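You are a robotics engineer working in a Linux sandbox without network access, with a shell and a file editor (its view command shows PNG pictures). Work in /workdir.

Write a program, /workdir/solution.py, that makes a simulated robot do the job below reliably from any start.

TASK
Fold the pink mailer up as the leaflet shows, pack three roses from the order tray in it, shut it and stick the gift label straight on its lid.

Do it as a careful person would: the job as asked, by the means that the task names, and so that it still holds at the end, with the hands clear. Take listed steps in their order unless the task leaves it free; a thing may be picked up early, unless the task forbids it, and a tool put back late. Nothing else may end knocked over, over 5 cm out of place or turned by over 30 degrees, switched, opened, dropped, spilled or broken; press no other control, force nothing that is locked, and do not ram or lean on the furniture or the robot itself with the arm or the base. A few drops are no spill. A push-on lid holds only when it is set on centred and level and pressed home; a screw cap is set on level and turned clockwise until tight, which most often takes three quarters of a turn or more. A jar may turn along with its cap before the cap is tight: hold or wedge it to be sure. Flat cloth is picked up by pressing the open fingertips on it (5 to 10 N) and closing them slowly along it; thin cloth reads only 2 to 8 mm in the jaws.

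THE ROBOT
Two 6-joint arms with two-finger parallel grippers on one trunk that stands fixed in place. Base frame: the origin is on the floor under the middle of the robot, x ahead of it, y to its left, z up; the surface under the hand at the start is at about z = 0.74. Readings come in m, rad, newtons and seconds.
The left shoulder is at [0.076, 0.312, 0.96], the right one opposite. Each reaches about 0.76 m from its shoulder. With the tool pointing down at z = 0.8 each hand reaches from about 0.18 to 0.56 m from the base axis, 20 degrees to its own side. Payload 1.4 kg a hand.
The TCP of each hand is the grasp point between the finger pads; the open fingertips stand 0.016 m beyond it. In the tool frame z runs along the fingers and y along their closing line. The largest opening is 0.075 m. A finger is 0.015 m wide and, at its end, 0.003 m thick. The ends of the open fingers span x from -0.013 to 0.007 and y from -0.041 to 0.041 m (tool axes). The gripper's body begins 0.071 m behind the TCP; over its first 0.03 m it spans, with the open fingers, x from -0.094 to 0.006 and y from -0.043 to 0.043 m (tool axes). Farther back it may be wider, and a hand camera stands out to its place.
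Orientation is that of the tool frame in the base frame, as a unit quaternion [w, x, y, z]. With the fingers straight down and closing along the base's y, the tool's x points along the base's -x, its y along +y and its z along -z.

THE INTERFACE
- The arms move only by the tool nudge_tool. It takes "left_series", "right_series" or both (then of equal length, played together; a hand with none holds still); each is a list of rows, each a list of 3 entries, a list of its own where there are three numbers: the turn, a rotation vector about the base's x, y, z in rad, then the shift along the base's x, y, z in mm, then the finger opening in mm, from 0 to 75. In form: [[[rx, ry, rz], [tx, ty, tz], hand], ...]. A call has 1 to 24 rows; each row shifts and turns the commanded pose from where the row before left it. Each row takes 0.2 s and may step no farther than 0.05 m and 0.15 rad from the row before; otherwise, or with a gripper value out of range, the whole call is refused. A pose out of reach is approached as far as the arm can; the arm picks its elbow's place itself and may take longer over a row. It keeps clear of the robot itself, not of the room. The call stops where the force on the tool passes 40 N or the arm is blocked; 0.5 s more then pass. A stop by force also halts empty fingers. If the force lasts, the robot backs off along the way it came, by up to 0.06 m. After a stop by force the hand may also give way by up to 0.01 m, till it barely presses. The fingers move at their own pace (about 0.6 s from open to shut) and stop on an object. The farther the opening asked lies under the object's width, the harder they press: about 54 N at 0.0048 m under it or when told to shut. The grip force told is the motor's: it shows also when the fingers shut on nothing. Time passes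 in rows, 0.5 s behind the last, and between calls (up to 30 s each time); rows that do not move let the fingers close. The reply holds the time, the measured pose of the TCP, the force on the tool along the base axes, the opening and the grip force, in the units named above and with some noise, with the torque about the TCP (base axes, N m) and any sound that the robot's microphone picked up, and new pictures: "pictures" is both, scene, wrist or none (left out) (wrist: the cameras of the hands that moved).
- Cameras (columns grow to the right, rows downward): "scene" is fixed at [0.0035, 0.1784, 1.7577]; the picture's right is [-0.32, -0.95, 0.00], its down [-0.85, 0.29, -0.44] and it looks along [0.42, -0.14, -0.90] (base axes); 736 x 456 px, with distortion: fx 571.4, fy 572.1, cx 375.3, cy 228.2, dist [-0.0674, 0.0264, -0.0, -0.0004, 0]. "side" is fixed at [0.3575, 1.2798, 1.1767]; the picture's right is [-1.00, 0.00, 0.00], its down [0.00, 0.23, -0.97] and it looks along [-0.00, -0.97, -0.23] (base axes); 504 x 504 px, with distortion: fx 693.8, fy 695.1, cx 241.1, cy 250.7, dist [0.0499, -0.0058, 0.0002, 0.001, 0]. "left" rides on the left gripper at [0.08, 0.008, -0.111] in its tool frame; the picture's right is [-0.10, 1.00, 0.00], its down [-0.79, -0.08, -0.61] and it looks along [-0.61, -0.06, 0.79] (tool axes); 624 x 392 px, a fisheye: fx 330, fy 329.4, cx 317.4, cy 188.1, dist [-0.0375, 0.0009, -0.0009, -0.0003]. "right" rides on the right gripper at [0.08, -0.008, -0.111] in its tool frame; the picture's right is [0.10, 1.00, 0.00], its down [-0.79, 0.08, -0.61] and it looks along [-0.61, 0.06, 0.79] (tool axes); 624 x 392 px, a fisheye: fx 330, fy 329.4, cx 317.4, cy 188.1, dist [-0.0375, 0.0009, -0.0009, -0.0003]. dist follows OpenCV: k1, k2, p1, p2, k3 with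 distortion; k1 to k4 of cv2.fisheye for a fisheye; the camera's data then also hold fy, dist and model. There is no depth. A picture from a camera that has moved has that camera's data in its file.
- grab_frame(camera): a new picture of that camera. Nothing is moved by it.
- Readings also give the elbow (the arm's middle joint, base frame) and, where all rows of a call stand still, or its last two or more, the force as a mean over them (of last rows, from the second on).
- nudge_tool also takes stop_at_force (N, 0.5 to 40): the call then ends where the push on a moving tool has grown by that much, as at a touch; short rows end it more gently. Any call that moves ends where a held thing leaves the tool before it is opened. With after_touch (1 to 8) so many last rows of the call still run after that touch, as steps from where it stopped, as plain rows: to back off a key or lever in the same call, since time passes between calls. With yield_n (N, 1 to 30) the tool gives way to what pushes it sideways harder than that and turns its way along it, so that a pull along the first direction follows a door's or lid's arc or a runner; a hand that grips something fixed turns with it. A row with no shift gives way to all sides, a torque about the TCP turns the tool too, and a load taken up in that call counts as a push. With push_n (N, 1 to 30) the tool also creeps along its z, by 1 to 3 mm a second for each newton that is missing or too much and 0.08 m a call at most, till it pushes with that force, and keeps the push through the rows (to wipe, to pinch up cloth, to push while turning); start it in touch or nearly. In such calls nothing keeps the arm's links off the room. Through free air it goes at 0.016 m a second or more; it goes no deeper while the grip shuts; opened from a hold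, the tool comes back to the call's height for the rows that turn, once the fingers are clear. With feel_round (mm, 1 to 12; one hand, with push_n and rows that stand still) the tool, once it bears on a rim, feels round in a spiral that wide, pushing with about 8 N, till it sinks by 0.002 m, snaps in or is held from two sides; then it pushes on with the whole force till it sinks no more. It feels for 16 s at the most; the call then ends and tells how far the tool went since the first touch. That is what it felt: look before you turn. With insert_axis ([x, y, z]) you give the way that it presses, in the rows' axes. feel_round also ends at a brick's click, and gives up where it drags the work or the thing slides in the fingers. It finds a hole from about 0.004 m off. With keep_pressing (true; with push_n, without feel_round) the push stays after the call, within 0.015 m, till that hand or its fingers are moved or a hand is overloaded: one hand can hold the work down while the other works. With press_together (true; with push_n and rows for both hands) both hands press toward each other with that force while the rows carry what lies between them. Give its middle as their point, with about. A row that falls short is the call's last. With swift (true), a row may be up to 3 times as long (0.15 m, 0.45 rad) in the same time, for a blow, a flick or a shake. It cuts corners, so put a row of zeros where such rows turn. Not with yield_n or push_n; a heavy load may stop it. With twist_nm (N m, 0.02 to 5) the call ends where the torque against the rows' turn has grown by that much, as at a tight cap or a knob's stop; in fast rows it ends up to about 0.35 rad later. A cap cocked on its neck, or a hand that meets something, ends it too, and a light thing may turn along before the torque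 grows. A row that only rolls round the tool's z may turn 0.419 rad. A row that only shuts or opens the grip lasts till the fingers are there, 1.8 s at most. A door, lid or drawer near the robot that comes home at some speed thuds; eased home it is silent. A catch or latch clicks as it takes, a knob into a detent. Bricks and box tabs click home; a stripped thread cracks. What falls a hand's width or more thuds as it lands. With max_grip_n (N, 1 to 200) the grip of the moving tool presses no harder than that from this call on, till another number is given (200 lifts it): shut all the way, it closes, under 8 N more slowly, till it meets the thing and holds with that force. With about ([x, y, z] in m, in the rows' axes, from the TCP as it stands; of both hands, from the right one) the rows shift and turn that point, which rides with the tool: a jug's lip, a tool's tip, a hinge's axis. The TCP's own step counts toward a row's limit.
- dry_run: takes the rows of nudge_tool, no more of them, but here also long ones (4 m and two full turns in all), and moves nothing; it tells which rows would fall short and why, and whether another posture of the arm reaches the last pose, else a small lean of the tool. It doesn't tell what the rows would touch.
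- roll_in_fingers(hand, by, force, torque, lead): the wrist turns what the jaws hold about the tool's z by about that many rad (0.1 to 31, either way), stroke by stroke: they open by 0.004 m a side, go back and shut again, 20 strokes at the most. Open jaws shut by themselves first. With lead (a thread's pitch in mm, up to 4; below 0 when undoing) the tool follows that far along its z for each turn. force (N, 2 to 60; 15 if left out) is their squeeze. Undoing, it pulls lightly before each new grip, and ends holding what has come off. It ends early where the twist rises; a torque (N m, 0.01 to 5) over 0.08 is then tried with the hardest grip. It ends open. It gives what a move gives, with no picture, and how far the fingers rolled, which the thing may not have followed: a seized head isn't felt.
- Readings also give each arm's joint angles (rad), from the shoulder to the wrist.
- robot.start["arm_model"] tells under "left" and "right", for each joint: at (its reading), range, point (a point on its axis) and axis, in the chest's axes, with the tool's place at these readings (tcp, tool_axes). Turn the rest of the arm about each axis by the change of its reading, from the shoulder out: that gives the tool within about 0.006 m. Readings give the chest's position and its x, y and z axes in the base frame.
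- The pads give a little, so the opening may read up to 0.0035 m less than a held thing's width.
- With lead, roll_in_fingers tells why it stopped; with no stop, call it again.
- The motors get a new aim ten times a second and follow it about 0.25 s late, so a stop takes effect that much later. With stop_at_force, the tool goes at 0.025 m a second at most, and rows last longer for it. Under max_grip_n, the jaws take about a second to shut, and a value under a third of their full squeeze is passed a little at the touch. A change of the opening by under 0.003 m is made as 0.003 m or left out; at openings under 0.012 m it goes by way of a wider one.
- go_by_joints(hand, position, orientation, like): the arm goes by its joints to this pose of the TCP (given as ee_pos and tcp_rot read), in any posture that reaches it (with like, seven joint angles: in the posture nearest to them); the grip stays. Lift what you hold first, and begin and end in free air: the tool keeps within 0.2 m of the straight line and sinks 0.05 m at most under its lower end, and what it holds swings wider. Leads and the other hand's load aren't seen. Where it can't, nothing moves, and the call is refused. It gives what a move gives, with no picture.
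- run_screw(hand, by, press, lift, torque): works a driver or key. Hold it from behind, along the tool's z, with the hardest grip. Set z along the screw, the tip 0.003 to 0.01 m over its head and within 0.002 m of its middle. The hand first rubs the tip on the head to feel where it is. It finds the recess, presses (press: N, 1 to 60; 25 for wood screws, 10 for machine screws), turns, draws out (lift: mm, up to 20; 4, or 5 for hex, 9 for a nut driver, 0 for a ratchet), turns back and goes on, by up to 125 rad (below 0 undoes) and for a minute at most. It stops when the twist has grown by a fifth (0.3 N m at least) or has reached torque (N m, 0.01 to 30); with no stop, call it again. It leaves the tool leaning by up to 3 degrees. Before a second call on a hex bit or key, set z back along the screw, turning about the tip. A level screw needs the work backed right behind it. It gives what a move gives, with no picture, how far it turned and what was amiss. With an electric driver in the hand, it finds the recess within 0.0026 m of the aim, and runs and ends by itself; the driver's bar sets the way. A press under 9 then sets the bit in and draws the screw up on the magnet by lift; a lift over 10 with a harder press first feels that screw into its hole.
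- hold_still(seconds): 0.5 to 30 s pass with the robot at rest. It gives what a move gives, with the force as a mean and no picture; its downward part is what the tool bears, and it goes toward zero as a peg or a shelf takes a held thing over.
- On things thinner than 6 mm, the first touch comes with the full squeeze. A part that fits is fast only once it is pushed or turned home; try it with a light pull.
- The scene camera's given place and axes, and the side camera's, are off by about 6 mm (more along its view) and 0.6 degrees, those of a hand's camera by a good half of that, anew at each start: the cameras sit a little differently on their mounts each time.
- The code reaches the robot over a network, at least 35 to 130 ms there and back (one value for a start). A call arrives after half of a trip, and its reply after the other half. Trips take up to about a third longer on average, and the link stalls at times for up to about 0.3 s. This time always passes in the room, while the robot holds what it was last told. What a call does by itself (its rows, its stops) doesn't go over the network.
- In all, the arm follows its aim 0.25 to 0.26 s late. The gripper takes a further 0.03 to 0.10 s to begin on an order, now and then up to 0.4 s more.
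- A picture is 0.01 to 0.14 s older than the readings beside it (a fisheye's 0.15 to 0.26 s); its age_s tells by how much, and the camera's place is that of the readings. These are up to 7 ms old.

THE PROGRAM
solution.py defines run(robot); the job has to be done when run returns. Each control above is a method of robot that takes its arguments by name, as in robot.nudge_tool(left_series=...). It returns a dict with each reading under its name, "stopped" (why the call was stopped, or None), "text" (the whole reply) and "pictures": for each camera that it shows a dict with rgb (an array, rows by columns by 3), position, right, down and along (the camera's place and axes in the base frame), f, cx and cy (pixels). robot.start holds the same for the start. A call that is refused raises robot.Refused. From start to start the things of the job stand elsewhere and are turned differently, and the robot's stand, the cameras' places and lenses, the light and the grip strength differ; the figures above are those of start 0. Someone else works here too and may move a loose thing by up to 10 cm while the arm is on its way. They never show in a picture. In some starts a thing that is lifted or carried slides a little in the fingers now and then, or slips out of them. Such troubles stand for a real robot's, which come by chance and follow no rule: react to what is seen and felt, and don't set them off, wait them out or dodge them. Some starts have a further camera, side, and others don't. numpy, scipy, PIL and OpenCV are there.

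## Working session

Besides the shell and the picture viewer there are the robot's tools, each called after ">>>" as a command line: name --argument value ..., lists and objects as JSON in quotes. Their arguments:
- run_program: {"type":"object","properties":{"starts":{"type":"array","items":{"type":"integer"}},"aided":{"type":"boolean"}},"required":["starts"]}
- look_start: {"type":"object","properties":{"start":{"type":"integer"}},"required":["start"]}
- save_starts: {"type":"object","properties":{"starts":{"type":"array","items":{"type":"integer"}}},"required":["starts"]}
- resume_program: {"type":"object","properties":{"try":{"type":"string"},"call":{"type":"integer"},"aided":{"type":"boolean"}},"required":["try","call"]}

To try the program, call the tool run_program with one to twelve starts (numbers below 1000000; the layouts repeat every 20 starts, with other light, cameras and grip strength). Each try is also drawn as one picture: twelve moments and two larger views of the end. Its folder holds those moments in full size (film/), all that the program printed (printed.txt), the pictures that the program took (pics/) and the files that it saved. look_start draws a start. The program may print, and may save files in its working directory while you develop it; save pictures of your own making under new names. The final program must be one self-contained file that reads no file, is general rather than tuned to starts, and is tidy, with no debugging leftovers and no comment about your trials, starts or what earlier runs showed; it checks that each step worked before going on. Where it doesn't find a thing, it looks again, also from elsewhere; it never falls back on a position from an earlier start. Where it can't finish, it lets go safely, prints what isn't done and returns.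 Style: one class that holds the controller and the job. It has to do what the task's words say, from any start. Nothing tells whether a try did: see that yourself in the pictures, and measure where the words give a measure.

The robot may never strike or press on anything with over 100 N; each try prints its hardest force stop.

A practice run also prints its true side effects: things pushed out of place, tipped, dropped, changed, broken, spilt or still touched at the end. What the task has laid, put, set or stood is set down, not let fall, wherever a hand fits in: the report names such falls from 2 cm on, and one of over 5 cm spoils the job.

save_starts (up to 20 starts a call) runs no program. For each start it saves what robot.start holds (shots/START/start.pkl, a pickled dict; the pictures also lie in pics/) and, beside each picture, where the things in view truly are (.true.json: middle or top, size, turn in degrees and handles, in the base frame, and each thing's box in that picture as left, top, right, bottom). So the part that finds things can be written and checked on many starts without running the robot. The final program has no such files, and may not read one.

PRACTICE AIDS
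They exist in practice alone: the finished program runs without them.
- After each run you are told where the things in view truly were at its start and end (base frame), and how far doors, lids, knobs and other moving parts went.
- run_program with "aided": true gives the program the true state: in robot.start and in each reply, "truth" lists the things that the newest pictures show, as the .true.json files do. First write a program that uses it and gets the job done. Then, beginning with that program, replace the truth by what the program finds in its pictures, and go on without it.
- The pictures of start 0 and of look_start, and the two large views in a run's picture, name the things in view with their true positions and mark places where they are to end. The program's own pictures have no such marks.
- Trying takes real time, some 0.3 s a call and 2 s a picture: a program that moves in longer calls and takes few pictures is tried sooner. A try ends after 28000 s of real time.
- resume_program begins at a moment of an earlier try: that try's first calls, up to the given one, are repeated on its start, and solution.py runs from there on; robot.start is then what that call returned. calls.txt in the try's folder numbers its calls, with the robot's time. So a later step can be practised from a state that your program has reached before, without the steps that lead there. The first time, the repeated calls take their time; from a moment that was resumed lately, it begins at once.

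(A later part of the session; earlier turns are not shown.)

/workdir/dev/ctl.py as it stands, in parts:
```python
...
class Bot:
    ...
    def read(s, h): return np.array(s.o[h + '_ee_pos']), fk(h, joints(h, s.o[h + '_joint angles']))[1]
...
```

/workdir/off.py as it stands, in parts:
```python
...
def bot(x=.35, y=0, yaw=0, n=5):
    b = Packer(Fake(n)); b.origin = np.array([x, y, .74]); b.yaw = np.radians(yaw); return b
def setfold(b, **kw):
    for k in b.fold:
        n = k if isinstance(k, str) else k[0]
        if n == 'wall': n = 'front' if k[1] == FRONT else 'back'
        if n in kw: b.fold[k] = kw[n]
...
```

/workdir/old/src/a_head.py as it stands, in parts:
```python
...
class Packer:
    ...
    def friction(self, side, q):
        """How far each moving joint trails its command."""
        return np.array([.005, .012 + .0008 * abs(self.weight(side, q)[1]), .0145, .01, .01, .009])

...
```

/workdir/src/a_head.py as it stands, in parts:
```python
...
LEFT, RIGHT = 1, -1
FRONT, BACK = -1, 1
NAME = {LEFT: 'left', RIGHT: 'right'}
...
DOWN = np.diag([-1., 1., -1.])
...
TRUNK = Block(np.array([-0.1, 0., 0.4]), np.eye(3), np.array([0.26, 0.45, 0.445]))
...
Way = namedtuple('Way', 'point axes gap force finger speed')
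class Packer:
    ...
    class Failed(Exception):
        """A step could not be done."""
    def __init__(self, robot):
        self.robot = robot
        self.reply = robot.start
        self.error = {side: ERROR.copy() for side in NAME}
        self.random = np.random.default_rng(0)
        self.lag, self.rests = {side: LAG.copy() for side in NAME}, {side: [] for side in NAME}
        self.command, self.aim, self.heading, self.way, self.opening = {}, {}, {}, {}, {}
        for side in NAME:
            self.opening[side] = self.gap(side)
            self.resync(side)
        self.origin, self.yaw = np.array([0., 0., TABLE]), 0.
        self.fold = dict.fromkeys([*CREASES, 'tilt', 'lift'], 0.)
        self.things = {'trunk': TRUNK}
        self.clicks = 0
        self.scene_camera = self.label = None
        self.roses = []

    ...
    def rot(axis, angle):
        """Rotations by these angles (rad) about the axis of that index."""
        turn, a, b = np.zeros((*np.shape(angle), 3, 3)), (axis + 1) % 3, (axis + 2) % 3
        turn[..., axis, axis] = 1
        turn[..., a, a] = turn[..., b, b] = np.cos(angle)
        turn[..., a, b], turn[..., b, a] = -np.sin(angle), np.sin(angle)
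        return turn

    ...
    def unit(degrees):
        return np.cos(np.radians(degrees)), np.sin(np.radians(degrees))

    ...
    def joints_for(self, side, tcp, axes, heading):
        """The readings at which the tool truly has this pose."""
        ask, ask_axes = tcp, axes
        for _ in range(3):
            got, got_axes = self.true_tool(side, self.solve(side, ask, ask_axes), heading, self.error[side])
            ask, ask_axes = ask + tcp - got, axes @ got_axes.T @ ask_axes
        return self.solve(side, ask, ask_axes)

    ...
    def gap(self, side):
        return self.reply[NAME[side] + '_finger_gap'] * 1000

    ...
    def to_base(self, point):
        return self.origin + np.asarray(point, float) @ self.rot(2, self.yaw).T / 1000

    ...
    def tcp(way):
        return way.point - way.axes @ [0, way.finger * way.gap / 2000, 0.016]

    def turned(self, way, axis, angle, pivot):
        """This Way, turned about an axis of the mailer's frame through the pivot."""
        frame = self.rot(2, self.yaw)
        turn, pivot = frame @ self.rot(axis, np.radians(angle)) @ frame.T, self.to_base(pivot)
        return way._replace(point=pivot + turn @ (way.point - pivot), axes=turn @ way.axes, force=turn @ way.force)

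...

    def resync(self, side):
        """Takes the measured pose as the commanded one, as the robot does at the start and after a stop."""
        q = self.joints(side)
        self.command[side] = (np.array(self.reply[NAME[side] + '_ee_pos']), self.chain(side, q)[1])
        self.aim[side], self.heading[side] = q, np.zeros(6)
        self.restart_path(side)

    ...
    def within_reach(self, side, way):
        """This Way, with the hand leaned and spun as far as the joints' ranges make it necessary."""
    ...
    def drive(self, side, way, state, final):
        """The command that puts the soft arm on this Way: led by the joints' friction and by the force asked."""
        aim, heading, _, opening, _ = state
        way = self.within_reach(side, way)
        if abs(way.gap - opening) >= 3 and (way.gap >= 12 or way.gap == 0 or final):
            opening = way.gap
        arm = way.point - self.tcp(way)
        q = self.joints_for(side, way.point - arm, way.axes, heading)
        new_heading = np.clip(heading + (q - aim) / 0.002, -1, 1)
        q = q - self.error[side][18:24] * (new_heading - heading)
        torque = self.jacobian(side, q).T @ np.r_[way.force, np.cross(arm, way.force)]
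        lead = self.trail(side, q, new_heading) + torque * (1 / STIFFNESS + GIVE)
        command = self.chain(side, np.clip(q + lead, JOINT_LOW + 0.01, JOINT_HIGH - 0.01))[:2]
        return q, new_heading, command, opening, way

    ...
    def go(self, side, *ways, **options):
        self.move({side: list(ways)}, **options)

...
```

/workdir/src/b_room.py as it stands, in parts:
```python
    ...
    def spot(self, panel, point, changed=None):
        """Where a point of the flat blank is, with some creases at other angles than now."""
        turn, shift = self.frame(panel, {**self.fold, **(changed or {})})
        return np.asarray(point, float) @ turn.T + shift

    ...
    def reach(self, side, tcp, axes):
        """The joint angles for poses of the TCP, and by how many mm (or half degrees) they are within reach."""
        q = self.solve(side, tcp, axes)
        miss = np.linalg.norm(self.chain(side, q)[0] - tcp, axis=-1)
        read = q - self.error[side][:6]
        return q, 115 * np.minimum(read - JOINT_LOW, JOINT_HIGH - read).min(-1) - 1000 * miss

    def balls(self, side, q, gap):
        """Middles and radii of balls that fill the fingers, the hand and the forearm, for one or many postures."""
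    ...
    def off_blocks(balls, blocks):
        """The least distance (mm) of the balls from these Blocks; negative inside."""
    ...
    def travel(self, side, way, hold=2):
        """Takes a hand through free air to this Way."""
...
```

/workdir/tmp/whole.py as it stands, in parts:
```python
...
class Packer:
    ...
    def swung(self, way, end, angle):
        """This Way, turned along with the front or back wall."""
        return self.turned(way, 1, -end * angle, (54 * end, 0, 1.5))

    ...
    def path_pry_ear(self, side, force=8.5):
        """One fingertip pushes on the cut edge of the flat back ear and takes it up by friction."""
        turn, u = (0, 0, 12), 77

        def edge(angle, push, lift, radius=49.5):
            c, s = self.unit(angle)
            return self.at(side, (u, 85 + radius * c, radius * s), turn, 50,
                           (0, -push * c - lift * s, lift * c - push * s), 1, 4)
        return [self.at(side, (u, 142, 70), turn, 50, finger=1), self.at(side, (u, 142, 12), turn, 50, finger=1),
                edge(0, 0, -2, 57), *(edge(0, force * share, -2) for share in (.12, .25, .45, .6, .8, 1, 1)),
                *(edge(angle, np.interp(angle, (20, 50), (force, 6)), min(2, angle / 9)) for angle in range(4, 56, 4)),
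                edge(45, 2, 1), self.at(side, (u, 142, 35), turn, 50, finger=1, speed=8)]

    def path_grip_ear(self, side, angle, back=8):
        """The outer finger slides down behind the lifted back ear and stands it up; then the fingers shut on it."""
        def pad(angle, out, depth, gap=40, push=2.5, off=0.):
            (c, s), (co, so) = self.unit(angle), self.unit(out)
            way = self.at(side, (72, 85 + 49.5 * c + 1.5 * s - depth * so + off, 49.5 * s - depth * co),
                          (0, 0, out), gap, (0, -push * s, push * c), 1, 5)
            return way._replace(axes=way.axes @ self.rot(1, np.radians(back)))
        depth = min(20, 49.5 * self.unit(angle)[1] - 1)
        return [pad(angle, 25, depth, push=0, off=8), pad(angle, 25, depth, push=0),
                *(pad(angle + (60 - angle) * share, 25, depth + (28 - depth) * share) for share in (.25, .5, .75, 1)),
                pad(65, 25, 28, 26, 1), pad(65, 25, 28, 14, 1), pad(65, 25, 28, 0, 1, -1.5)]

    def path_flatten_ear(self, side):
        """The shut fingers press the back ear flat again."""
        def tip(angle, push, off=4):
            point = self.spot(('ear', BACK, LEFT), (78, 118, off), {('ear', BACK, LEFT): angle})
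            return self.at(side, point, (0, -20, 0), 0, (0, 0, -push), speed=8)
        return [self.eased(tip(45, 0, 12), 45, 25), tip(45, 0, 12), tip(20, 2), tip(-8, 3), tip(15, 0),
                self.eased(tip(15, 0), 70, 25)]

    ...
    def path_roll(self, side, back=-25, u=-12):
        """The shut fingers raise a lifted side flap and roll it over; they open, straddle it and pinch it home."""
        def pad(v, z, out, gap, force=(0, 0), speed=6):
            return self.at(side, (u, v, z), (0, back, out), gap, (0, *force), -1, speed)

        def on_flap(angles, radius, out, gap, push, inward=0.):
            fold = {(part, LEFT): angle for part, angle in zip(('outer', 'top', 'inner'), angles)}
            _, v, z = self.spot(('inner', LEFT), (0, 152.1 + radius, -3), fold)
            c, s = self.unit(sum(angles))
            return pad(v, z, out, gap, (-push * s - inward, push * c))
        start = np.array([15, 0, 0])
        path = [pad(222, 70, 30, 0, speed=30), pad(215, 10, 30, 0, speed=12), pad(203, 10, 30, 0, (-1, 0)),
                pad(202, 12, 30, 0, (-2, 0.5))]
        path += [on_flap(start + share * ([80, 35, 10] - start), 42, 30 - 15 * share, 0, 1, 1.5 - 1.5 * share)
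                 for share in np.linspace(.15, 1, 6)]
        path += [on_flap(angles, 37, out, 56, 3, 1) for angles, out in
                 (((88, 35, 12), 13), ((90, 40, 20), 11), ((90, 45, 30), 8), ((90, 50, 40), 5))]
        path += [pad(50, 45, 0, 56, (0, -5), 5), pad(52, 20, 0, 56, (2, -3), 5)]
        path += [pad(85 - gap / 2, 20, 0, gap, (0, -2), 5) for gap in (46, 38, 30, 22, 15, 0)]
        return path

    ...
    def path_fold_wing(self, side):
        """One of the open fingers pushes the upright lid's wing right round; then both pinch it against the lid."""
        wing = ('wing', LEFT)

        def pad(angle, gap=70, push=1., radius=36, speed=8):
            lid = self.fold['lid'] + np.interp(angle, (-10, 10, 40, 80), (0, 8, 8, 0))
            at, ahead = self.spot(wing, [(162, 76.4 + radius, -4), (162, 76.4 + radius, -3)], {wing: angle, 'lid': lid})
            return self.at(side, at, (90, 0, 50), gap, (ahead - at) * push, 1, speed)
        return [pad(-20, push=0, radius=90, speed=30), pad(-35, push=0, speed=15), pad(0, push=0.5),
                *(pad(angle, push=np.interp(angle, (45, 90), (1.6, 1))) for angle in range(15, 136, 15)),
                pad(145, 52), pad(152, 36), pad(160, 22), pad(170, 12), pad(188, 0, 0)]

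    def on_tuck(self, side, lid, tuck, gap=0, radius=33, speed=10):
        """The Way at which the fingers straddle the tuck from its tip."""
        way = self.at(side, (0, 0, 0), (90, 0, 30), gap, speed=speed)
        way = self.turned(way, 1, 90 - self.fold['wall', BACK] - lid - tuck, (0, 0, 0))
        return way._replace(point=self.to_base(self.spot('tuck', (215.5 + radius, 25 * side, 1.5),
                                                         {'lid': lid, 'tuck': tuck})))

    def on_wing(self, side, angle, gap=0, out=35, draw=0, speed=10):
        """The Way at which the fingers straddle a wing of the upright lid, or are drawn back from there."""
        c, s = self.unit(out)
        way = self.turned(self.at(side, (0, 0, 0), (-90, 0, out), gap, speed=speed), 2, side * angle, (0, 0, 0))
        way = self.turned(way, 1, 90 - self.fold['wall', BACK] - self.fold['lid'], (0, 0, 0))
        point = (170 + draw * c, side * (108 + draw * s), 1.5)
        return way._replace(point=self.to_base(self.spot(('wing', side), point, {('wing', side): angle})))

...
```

View /workdir/tmp/a.png

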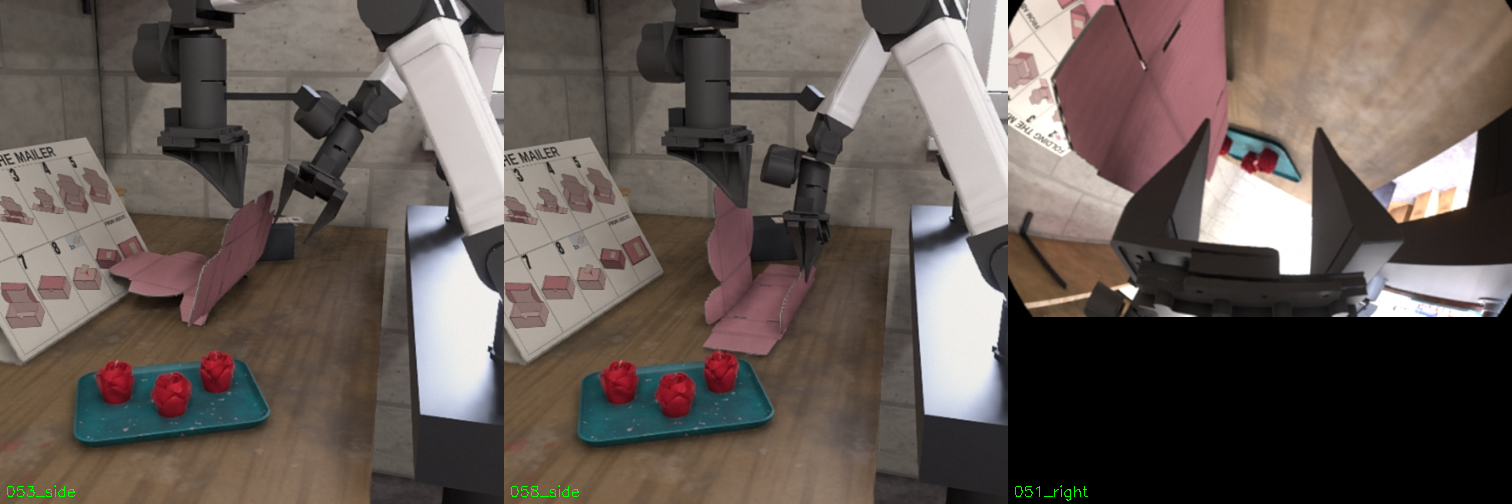

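```bash
cd /workdir && git init -q . 2>/dev/null; printf 'runs\nshots\ntmp\nstart0\npics\nold\n__pycache__\n' > .gitignore; git add -A >/dev/null 2>&1; git -c user.name=a -c user.email=a@b commit -qm wip 2>&1 | tail -1
cat > src/f_fold.py <<'E'

    # ------------------------------------------------------------------ moves that many steps share

    def until(self, done, step, failure, tries=3):
        """Repeats a step till it has worked."""
        for attempt in range(tries):
            if done():
                return
            step(attempt)
        if not done():
            raise self.Failed(failure)

    def aside(self, side):
        """A hand's waiting place, clear of the mailer however it is folded, and with it in view."""
        return self.at(side, (-25, 205, 180), (10, 0, 25))

    def play(self, side, path, **options):
        self.travel(side, path[0])
        self.go(side, *path[1:], **options)

    def path_press(self, side, point, turn, push):
        down = self.at(side, point, turn, force=(0, 0, -push), speed=4)
        return [self.eased(down, 40, 30), self.eased(down, 8, 15), self.eased(down, 0, 4), down]

    def press(self, side, point, turn, push):
        path = self.path_press(side, point, turn, push)
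        self.play(side, path[:2])
        self.settle(side)
        self.go(side, *path[2:])

    def release(self, side, gap=None, draw=45):
        """Takes the force off a hand, opens it to this gap, and draws it back along its fingers."""
        eased = self.eased(self.way[side])
        opened = eased._replace(gap=gap or eased.gap)
        self.go(side, eased, *[opened] * 3, self.drawn(opened, 10, 6), self.drawn(opened, draw))

    def grip(self, side, path, least=1.2, most=5):
        """Follows the path with open fingers and shuts them; tells whether they hold card, and lets go if not."""
        self.play(side, path)
        self.settle(side)
        self.go(side, path[-1]._replace(gap=0), hold=4)
        held = least < self.gap(side) < most
        if not held:
            self.release(side, path[-1].gap)
        return held

    def swung(self, way, end, angle):
        """This Way, turned along with the front or back wall."""
        return self.turned(way, 1, -end * angle, (54 * end, 0, 1.5))

    # ------------------------------------------------------------------ the back and front walls

    def path_pry_ear(self, side, force=8.5):
        """One fingertip pushes on the cut edge of the flat back ear and takes it up by friction."""
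        turn, u = (0, 0, 12), 77

        def edge(angle, push, lift, radius=49.5):
            c, s = self.unit(angle)
            return self.at(side, (u, 85 + radius * c, radius * s), turn, 50,
                           (0, -push * c - lift * s, lift * c - push * s), 1, 4)
        return [self.at(side, (u, 142, 50), turn, 50, finger=1), self.at(side, (u, 142, 12), turn, 50, finger=1),
                edge(0, 0, -2, 57), *(edge(0, force * share, -2) for share in (.12, .25, .45, .6, .8, 1, 1)),
                *(edge(angle, np.interp(angle, (20, 50), (force, 6)), min(2, angle / 9)) for angle in range(4, 56, 4)),
                edge(45, 2, 1), self.at(side, (u, 142, 35), turn, 50, finger=1, speed=8)]

    def path_grip_ear(self, side, angle):
        """The outer finger slides down behind the lifted back ear and stands it up; then the fingers shut on it."""
        def pad(angle, depth, gap=40, push=2.5, off=0.):
            (c, s), (co, so) = self.unit(angle), self.unit(25)
            way = self.at(side, (72, 85 + 49.5 * c + 1.5 * s - depth * so + off, 49.5 * s - depth * co),
                          (0, 0, 25), gap, (0, -push * s, push * c), 1, 5)
            return way._replace(axes=way.axes @ self.rot(1, 0.14))
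        depth = min(20, 49.5 * self.unit(angle)[1] - 1)
        return [pad(angle, depth, push=0, off=8), pad(angle, depth, push=0),
                *(pad(angle + (60 - angle) * share, depth + (28 - depth) * share) for share in (.25, .5, .75, 1)),
                pad(65, 28, 26, 1), pad(65, 28, 14, 1), pad(65, 28, 0, 1, -1.5)]

    def path_lift_wall(self, side, grip):
        """The held ear swings the back wall up till its crease gives, and is let go where the wall stays."""
        grip = self.eased(grip, speed=12)
        rest = self.swung(grip, BACK, 27)
        return [*(self.swung(grip, BACK, angle) for angle in range(7, 57, 7)), rest,
                self.shifted(rest, (0, 15 * side, 0))._replace(gap=40), self.shifted(rest, (-20, 30 * side, 60))._replace(gap=40)]

    def path_flatten_ear(self, side):
        """The shut fingers press the back ear flat again."""
        def tip(angle, push, off=4):
            point = self.spot(('ear', BACK, LEFT), (78, 118, off), {('ear', BACK, LEFT): angle})
            return self.at(side, point, (0, -20, 0), 0, (0, 0, -push), speed=8)
        return [self.eased(tip(45, 0, 12), 45, 25), tip(45, 0, 12), tip(20, 2), tip(-8, 3), tip(15, 0),
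                self.eased(tip(15, 0), 70, 25)]

    def path_turn_lid_over(self, side):
        """The shut fingers go under the lifted tuck, swing the lid over the base and slide down to press the wall."""
        def tip(angle, v=50, push=1., speed=16):
            c, s = self.unit(angle)
            radius, share = np.interp(angle, (85, 130), (180, 92)), np.clip(angle / 100, 0, 1)
            force = np.array([-s, -1.6 * (1 - share), c]) - 0.6 * (angle > 85) * np.array([c, 0, s])
            return self.at(side, (54 + radius * c + 3 * s, v - 25 * share ** 3, 3 + radius * s),
                           (0, -25 * (1 - share), np.interp(angle, (110, 170), (45, 15))), 0,
                           push * 270 / radius * force, speed=speed)
        start = self.fold['wall', BACK]
        return [tip(start + 15, 135, 0, 30), tip(start - 6, 115, 0, 20), tip(start - 6, 65, 0),
                tip(start + 3, 55, 0.6, 6), *(tip(angle) for angle in np.linspace(start + 12, 126, 10)),
                *(self.behind_wall(side, *stage) for stage in
                  ((130, 80, 3, 3), (128, 65, 4, 4), (130, 54, 5, 4), (138, 54, 7, 1), (146, 54, 9, 0), (150, 54, 14, 0)))]

    def behind_wall(self, side, angle, radius, push, slide, speed=6):
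        c, s = self.unit(angle)
        return self.at(side, (54 + radius * c + 3 * s, 25, 3 + radius * s), (0, 0, 25), 0,
                       (-push * s - slide * c, 0, push * c - slide * s), speed=speed)

    def path_leave_wall(self, side):
        return [*(self.behind_wall(side, *stage) for stage in ((148, 54, 4, 0), (135, 56, 1, 0), (110, 75, 0, -1, 12))),
                *(self.at(side, point, (0, 0, 45), speed=20) for point in ((70, 40, 120), (85, 60, 170), (85, 160, 170)))]

    def path_tip_over(self, side):
        """The shut fingers push the upright lid back till the mailer lies on it."""
        def tip(angle, v=0, push=0.3, speed=10):
            c, s = self.unit(angle)
            return self.at(side, (54 + 190 * c - 5 * s, v, 190 * s + 5 * c), (0, -35 + (90 - angle) / 4, 35),
                           force=(push * s, 0, -push * c), speed=speed)
        start = self.fold['wall', BACK] + 18
        return [tip(start, 160, 0), tip(start, 0, 0, 25), *(tip(angle) for angle in (80, 65, 50, 35, 25)),
                self.eased(tip(25), 30, 12)]

    def on_front_wall(self, side, share, gap=0, push=0, height=25):
        """The Way at which the fingers straddle the front wall, when that share of the way to standing is done."""
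        tilt, lift = (self.fold[part] * (1 - share) for part in ('tilt', 'lift'))
        way = self.at(side, (-54, 30 + 0.7 * height, height), (-90, 0, 35), gap, speed=12)
        way = self.swung(way, FRONT, tilt + self.fold['wall', FRONT] * (1 - share) + 87 * share - 90)
        c, s = self.unit(tilt)
        return self.shifted(way, (108 - 108 * c, 0, 108 * s + lift))._replace(force=np.array([0., 0., -push]))

    def path_nudge_wall(self, side, goal):
        """The shut fingers push the upright lid by its wing, so that the back wall passes to this angle."""
        now = self.fold['wall', BACK]
        way = np.sign(goal - now)

        def tip(angle, v=100, speed=12):
            return self.at(side, self.spot('lid', (185, v, 1.5 - 5.5 * way), {('wall', BACK): angle}),
                           (0, 5, 45) if way > 0 else (0, -45, 40), speed=speed)
        return [tip(now - 20 * way, 170), tip(now - 20 * way), tip(now - 4 * way), tip(goal, speed=6), tip(goal), tip(goal),
                tip(now - 12 * way, speed=8), tip(now - 12 * way, 170, 20)]

    # ------------------------------------------------------------------ the ears and the side walls

    def path_fold_ear(self, side, end, goal=162):
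        """The shut fingers push a standing wall's ear round its crease, toward the wall's inner face; and the way out."""
        ear, wall = ('ear', end, LEFT), self.fold['wall', end]
        stages = (-25, 0, 25, 50, 100, 150)
        turns = {BACK: [(5, 5, 38), (5, 5, 40), (5, -3, 42), (15, -13, 40), (45, -30, 30), (50, -40, 25)],
                 FRONT: [(30, 5, 15), (30, 0, 15), (30, -8, 15), (35, -15, 15), (35, -22, 15), (10, -17, 15)]}[end]
        walls = {BACK: (wall, 88, 90, 90, 90, 88), FRONT: [wall] * 6}[end]

        def tip(angle, push=0.3, radius=30, speed=8):
            *turn, lean = [np.interp(angle, stages, column) for column in (*np.transpose(turns), walls)]
            point, ahead = self.spot(ear, [(80 * end, 85 + radius, -4), (80 * end, 85 + radius, -3)],
                                     {ear: angle, ('wall', end): lean})
            return self.at(side, point, turn, 0, (ahead - point - [0, 0, angle > 100]) * push, speed=speed)
        start = self.fold['ear', end, side]
        return ([tip(start - 20, 0, 72, 20), tip(start - 28, 0, speed=15),
                 *(tip(angle) for angle in np.linspace(start, goal, 10)), tip(goal, 1.5)],
                [tip(goal * .75, 0), tip(goal * .45, 0), tip(goal * .3, 0, 60), self.eased(tip(goal * .3, 0, 90), 40, 25)])

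    def path_roll(self, side):
        """The shut fingers raise a lifted side flap and roll it over; they open, straddle it and pinch it home."""
        def pad(v, z, out, gap, force=(0, 0), speed=6):
            return self.at(side, (-12, v, z), (0, -33, out), gap, (0, *force), -1, speed)

        def on_flap(angles, radius, out, gap, push, inward=0.):
            fold = {(part, LEFT): angle for part, angle in zip(('outer', 'top', 'inner'), angles)}
            _, v, z = self.spot(('inner', LEFT), (0, 152.1 + radius, -3), fold)
            c, s = self.unit(sum(angles))
            return pad(v, z, out, gap, (-push * s - inward, push * c))
        start = np.array([15, 0, 0])
        path = [pad(222, 70, 30, 0, speed=30), pad(215, 10, 30, 0, speed=12), pad(203, 10, 30, 0, (-1, 0)),
                pad(202, 12, 30, 0, (-2, 0.5))]
        path += [on_flap(start + share * ([80, 35, 10] - start), 42, 30 - 15 * share, 0, 1, 1.5 - 1.5 * share)
                 for share in np.linspace(.15, 1, 6)]
        path += [on_flap(angles, 37, out, 56, 3, 1) for angles, out in
                 (((88, 35, 12), 13), ((90, 40, 20), 11), ((90, 45, 30), 8), ((90, 50, 40), 5))]
        path += [pad(50, 45, 0, 56, (0, -5), 5), pad(52, 20, 0, 56, (2, -3), 5)]
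        path += [pad(85 - gap / 2, 20, 0, gap, (0, -2), 5) for gap in (46, 38, 30, 22, 15, 0)]
        return path

    def path_take_side_wall(self, side, u, z, lean):
        down = self.at(side, (u, 85, z), (0, -lean, 0), 26, speed=12)
        return [self.drawn(down, 60), down]

    # ------------------------------------------------------------------ the lid

    def on_wing(self, side, angle, gap=0, draw=0, speed=10):
        """The Way at which the fingers straddle a wing of the upright lid, or are drawn back from there."""
        way = self.turned(self.at(side, (0, 0, 0), (-90, 0, 45), gap, speed=speed), 2, side * angle, (0, 0, 0))
        way = self.turned(way, 1, 90 - self.fold['wall', BACK] - self.fold['lid'], (0, 0, 0))
        point = self.spot(('wing', side), (170, side * 108, 1.5), {('wing', side): angle})
        return self.drawn(way._replace(point=self.to_base(point)), draw, speed)

    def path_pinch_wing(self, side):
        """One of the open fingers pushes the upright lid's wing right round; then both pinch it against the lid."""
        wing = ('wing', LEFT)

        def pad(angle, gap=70, push=1., radius=36, speed=8):
            lid = self.fold['lid'] + np.interp(angle, (-10, 10, 40, 80), (0, 8, 8, 0))
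            at, ahead = self.spot(wing, [(162, 76.4 + radius, -4), (162, 76.4 + radius, -3)], {wing: angle, 'lid': lid})
            return self.at(side, at, (90, 0, 50), gap, (ahead - at) * push, 1, speed)
        return ([pad(-20, push=0, radius=90), pad(0, push=0, speed=15),
                 *(pad(angle, push=np.interp(angle, (45, 90), (1.6, 1))) for angle in range(30, 136, 15)),
                 pad(145, 52), pad(152, 36), pad(160, 22), pad(170, 12), pad(188, 0, 0)],
                [pad(152, 36, 0), pad(120, push=0), pad(60, push=0), pad(0, push=0, radius=94, speed=20)])

    def on_tuck(self, side, lid, tuck, gap=0, radius=33, speed=10):
        """The Way at which the fingers straddle the tuck from its tip."""
        way = self.at(side, (0, 0, 0), (90, 0, 30), gap, speed=speed)
        way = self.turned(way, 1, 90 - self.fold['wall', BACK] - lid - tuck, (0, 0, 0))
        return way._replace(point=self.to_base(self.spot('tuck', (215.5 + radius, 25 * side, 1.5),
                                                         {'lid': lid, 'tuck': tuck})))

    def behind_lid(self, side, angle, push=0., off=2, speed=8):
        c, s = self.unit(angle)
        return self.at(side, self.spot('lid', (199, 8, -off), {'lid': angle}), (-90, np.interp(angle, (0, 60), (22, 0)), 30),
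                       0, push * (np.array([-c, 0, -s]) + 0.8 * (angle < 45) * np.array([s, 0, -c])), speed=speed)

    def before_tuck(self, side, lid, tuck, push=0., off=1., speed=6):
        """The Way at which the front fingertip bears on the tuck's outer face, with the other one over the lid."""
        at, ahead = self.spot('tuck', [(240.5, 8, -off), (240.5, 8, 1 - off)], {'lid': lid, 'tuck': tuck})
        return self.at(side, at, (-90, -15, 30), 50, (ahead - at) * push, -1, speed)

    def over_lid(self, side, angle, push=0.):
        return self.at(side, self.spot('lid', (171, 8, -1), {'lid': angle}), (-90, 10, 30), 60, (0, 0, -push), 1, 6)

    # ------------------------------------------------------------------ roses and label

    def on_rose(self, place, spin, lean, gap, rise=0, speed=25):
        """The Way at which the fingers are round the head of a rose that stands at this place."""
        axes = self.rot(2, np.radians(spin)) @ self.rot(1, -np.radians(lean)) @ DOWN
        return Way(place + [0, 0, (35 + rise) / 1000] + axes @ [0.006, 0, 0.014], axes, gap, np.zeros(3), 0, speed)

    def on_label(self, middle, yaw, hold, u, z, gap=0, speed=10):
        """The right hand's Way for a label's near end: u along it and z over its middle; hold is spin, slant and lean."""
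        spin, slant, lean = np.radians(hold)
        frame = self.rot(2, yaw)
        return Way(middle + frame @ [u, 0, z] / 1000, frame @ self.rot(1, -lean) @ self.rot(0, slant) @ self.rot(2, -spin) @ DOWN,
                   gap, np.zeros(3), 0, speed)
E
python3 - <<'E'
p='/workdir/src/a_head.py'; s=open(p).read()
s=s.replace('''    def resync(self, side):''','''    def shifted(self, way, shift):
        return way._replace(point=way.point + self.to_base(shift) - self.origin)

    @staticmethod
    def drawn(way, distance, speed=20):
        """This Way, drawn back along the fingers."""
        return way._replace(point=way.point - way.axes[:, 2] * distance / 1000, speed=speed)

    def resync(self, side):''')
s=s.replace('''        q = self.joints_for(side, way.point - arm, way.axes, heading)''','''        q = self.joints_for(side, way.point - arm + self.offset[side], way.axes, heading)''')
s=s.replace('''        self.command, self.aim, self.heading, self.way, self.opening = {}, {}, {}, {}, {}''','''        self.command, self.aim, self.heading, self.way, self.opening = {}, {}, {}, {}, {}
        self.offset = {side: np.zeros(3) for side in NAME}''')
s+='''
    def settle(self, side):
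        """Leads the hand by what it has come to rest off its Way, till its next journey."""
        for _ in range(2):
            miss = self.way[side].point - self.to_base(self.tip(side))
            if 0.0015 < np.linalg.norm(miss) < 0.012:
                self.offset[side] = self.offset[side] + 0.8 * miss
                self.go(side, self.way[side], hold=1)
'''
open(p,'w').write(s)
p='/workdir/src/b_room.py'; s=open(p).read()
s=s.replace('''        way = self.within_reach(side, way)
        start, goal''','''        way, self.offset[side] = self.within_reach(side, way), np.zeros(3)
        start, goal''')
open(p,'w').write(s)
E
cat > tmp/maps.py <<'E'
from off import *
b = bot(0, 0, 0); L, R = LEFT, RIGHT
def groups():
    G = {}; setfold(b, back=0, front=0, tilt=0, lift=0, ear=0, lid=0)
    G['1 press'] = R, b.path_press(R, (25, 15, 3), (0, -20, 30), 20) + b.path_press(R, (-20, 132, 3), (0, 0, 35), 25)
    P = b.path_grip_ear(L, 19); G['1 pry'] = L, b.path_pry_ear(L) + P; G['1 lift'] = L, b.path_lift_wall(L, P[-1])
    setfold(b, back=24); G['1 sweep'] = L, b.path_turn_lid_over(L) + b.path_leave_wall(L)
    setfold(b, back=100); G['1 tip'] = L, b.path_tip_over(L)
    setfold(b, back=85, tilt=75, lift=27); G['1 front'] = R, [b.shifted(b.on_front_wall(R, x, push=10 * x), (28, 0, 0)) for x in (0, .5, 1)]
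    setfold(b, back=88, front=87, tilt=0, lift=0)
    for h, n in ((L, '2'), (R, '3')):
        G[n + ' hold'] = -h, [b.on_front_wall(R, 1, push=10)] if h == L else b.path_take_side_wall(L, -5, 28, 33)
        G[n + ' bear'] = h, sum(b.path_fold_ear(h, BACK), []); G[n + ' fear'] = h, sum(b.path_fold_ear(h, FRONT), []); G[n + ' roll'] = h, b.path_roll(h) + b.path_press(h, (0, 85, 61), (75, -15, 15), 12)
    for h in (L, R):
        G[f'4 hold{h}'] = h, b.path_take_side_wall(h, -22, 38, 38)
        G[f'4 wing{h}'] = h, [b.on_wing(h, a) for a in (0, 40, 75)]; G[f'4 pinch{h}'] = h, sum(b.path_pinch_wing(h), [])
    G['4 tuck'] = R, [b.on_tuck(R, *a) for a in ((0, 0), (0, 30), (0, 60), (-15, 85), (-35, 115))]
    G['5 lid'] = R, [b.behind_lid(R, a) for a in (0, 40, 78)]; G['5 close'] = R, [b.before_tuck(R, 39, 65), b.before_tuck(R, 72, 112), b.over_lid(R, 75), b.over_lid(R, 90, 10)]
    G['5 hold'] = L, b.path_press(L, (0, 85, 61), (75, -15, 30), 12)
    G['6 rose'] = L, [b.on_rose(b.to_base((25, 0, 0)), 0, 45, 50, z) for z in (0, 80)]
    return G
def score(h, P, x, y, yaw):
    T = b.rot(2, np.radians(yaw)); tcp = np.array([b.tcp(w) + .0015 * w.force * [0, 0, 1] for w in P]) @ T.T + [x, y, 0]; A = T @ np.array([w.axes for w in P])
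    q, sp = b.reach(h, tcp, A); return min(sp.min(), b.off_blocks(b.balls(h, q, 0), [TRUNK]).min())
if __name__ == '__main__':
    X = (.27, .30, .33, .36, .39, .42, .45); Y = (.12, .06, 0, -.06, -.12, -.18); W = (-20, 0, 20)
    ch = lambda v: '#' if v > 10 else '+' if v > 3 else '-' if v > -10 else '.' if v > -25 else ' '
    print('each cell: x', X, ' groups y', Y, ' blocks yaw', W)
    for k, (h, P) in groups().items():
        print(k.ljust(10), ' || '.join('|'.join(''.join(ch(score(h, P, x, y, w)) for x in X) for y in Y) for w in W))
E
./py tmp/maps.py
```

```text
bash: line 457: git: command not found
each cell: x (0.27, 0.3, 0.33, 0.36, 0.39, 0.42, 0.45)  groups y (0.12, 0.06, 0, -0.06, -0.12, -0.18)  blocks yaw (-20, 0, 20)
1 press      .+###|  .+###|  .+###|  .+###|  .+###|  .+### || .######|.######|.######|.######|.######|.###### || ######-|#######|#######|#######|#######|######-
1 pry      ####   |####   |###    |##-    |#.     |        || ###### |###### |###### |#####  |####-  |###     || #######|#######|#######|#######|#######|###### 
1 lift     #####  |#####  |####.  |####   |###    |#       || -######|-######|-######|-#####.|-##### |-###+   ||  .+####| .+####| .+####| .+####| .+####| .+####
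1 sweep    -.     |+-     |#+     |##     |#      |        || ####-  |#####  |#####  |#####  |####   |###     || +######|+######|+######|+######|+######|+#####.
1 tip      ###    |##+    |##     |#      |       |        || #####  |####-  |####   |###    |##     |#       || -######|#+#####|######-|###### |#####  |####   
1 front    -######|-######|-######|-######|-######|-###### || #######|#######|#######|#######|#######|####### || ######+|#######|#######|#######|#######|+++++++
2 hold      -#####| -#####| -#####| -#####| -#####| -##### || +######|+######|+######|+######|+######|+###### || #######|#######|#######|#######|#######|-----++
2 bear     ##+    |###    |###    |###    |##     |#       || -##### |-##### |-##### |-##### |-##### |-####.  || .--####|.--####|.--####|.--####|.--+###| .--+##
2 fear     -+#####|-+#####|-+#####|-+#####|-+#####|-+####+ || ---####|---####|---####|---####|---####|---#### ||  .-####| .-####| .-####| .-####| .-####| .-####
2 roll      -#####| -#####| -#####| -#####| -#####| -##### ||   -####|  -####|  -####|  -####|  --+##|  ..--+ ||     .+#|    .+#|    ..-|      .|       |       
3 hold     .+#####|.+#####|.+#####|.+#####|.+#####|.+##### ||   -####|  -####|  -####|  -####|  -####|  -#### ||   .####|  .####|  .####|  .####|  .####|  .####
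3 bear     .--+###|.--####|.--####|.--####|.--####|.--#### || -##### |-##### |-##### |-##### |-##### |-####   || ##     |###    |###    |###    |##+    |##.    
3 fear      .-####| .-####| .-####| .-####| .-####| .-#### || ---####|---####|---####|---####|---####|---#### || -+#####|-+#####|-+#####|-+#####|-+#####|-+#####
3 roll            |      .|    ..-|    .+#|    .+#|    .+# ||   --+##|  -####|  -####|  -####|  -####|  -#### ||  -#####| -#####| -#####| -#####| -#####| -#####
4 hold1     .+####| .+####| .+####| .+####| .+####| .+#### ||   .+###|  .+###|  .+###|  .+###|  .+###|  .+### ||    -###|   -###|   -###|   -###|   -###|   -###
4 wing1    ++++-  |#####. |#####- |#####  |####+  |####    || #######|#######|#######|#######|#######|####### || #######|#######|#######|#######|#######|#######
4 pinch1   -.     |#+     |##-    |###    |+#-    |--      || #####. |###### |-++####| ...---|     ..|        || #######|.......|       |       |       |       
4 hold-1      -###|   -###|   -###|   -###|   -###|   -### ||   .+###|  .+###|  .+###|  .+###|  .+###|  .+### ||  .+####| .+####| .+####| .+####| .+####| .+####
4 wing-1   #######|#######|#######|#######|#######|####### || #######|#######|#######|#######|#######|+###### || ####+  |#####  |#####- |#####. |++++-  |.....  
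4 pinch-1         |       |       |.......|#######|####### ||      ..| ...---|-++####|###### |#####. |##+-    || +#-    |###    |##-    |#+     |-.     |.      
4 tuck            |       |       |  .....|   .-++|    .-# ||    ... | ...---|.--++##| .-+###|  .-###| .-+### || +##.   |####-  |-####  |-+###. |-+##+. |###+-. 
5 lid      ####   |#####  |###### |###### |######.|#####-  || #      |##+    |###-   |###-   |###-.  |##+-.   ||        |       |-.     |+-     |+-.    |--.    
5 close    #######|#######|#######|#######|#######|####### || #######|#######|#######|#######|#######|####### || #####. |#######|#######|#######|#######|#######
5 hold     #######|#######|#######|#######|#######|####### || #######|#######|#######|-+#####|.---+##| ..---+ || --#####|.-++###|  ...--|     ..|       |       
6 rose      +#####| +#####| +#####| +#####| +#####| +##### ||  -#####| -#####| -#####| -#####| -#####| -###   ||  +#####| +#####| +#####| +#####| +#### |       
```

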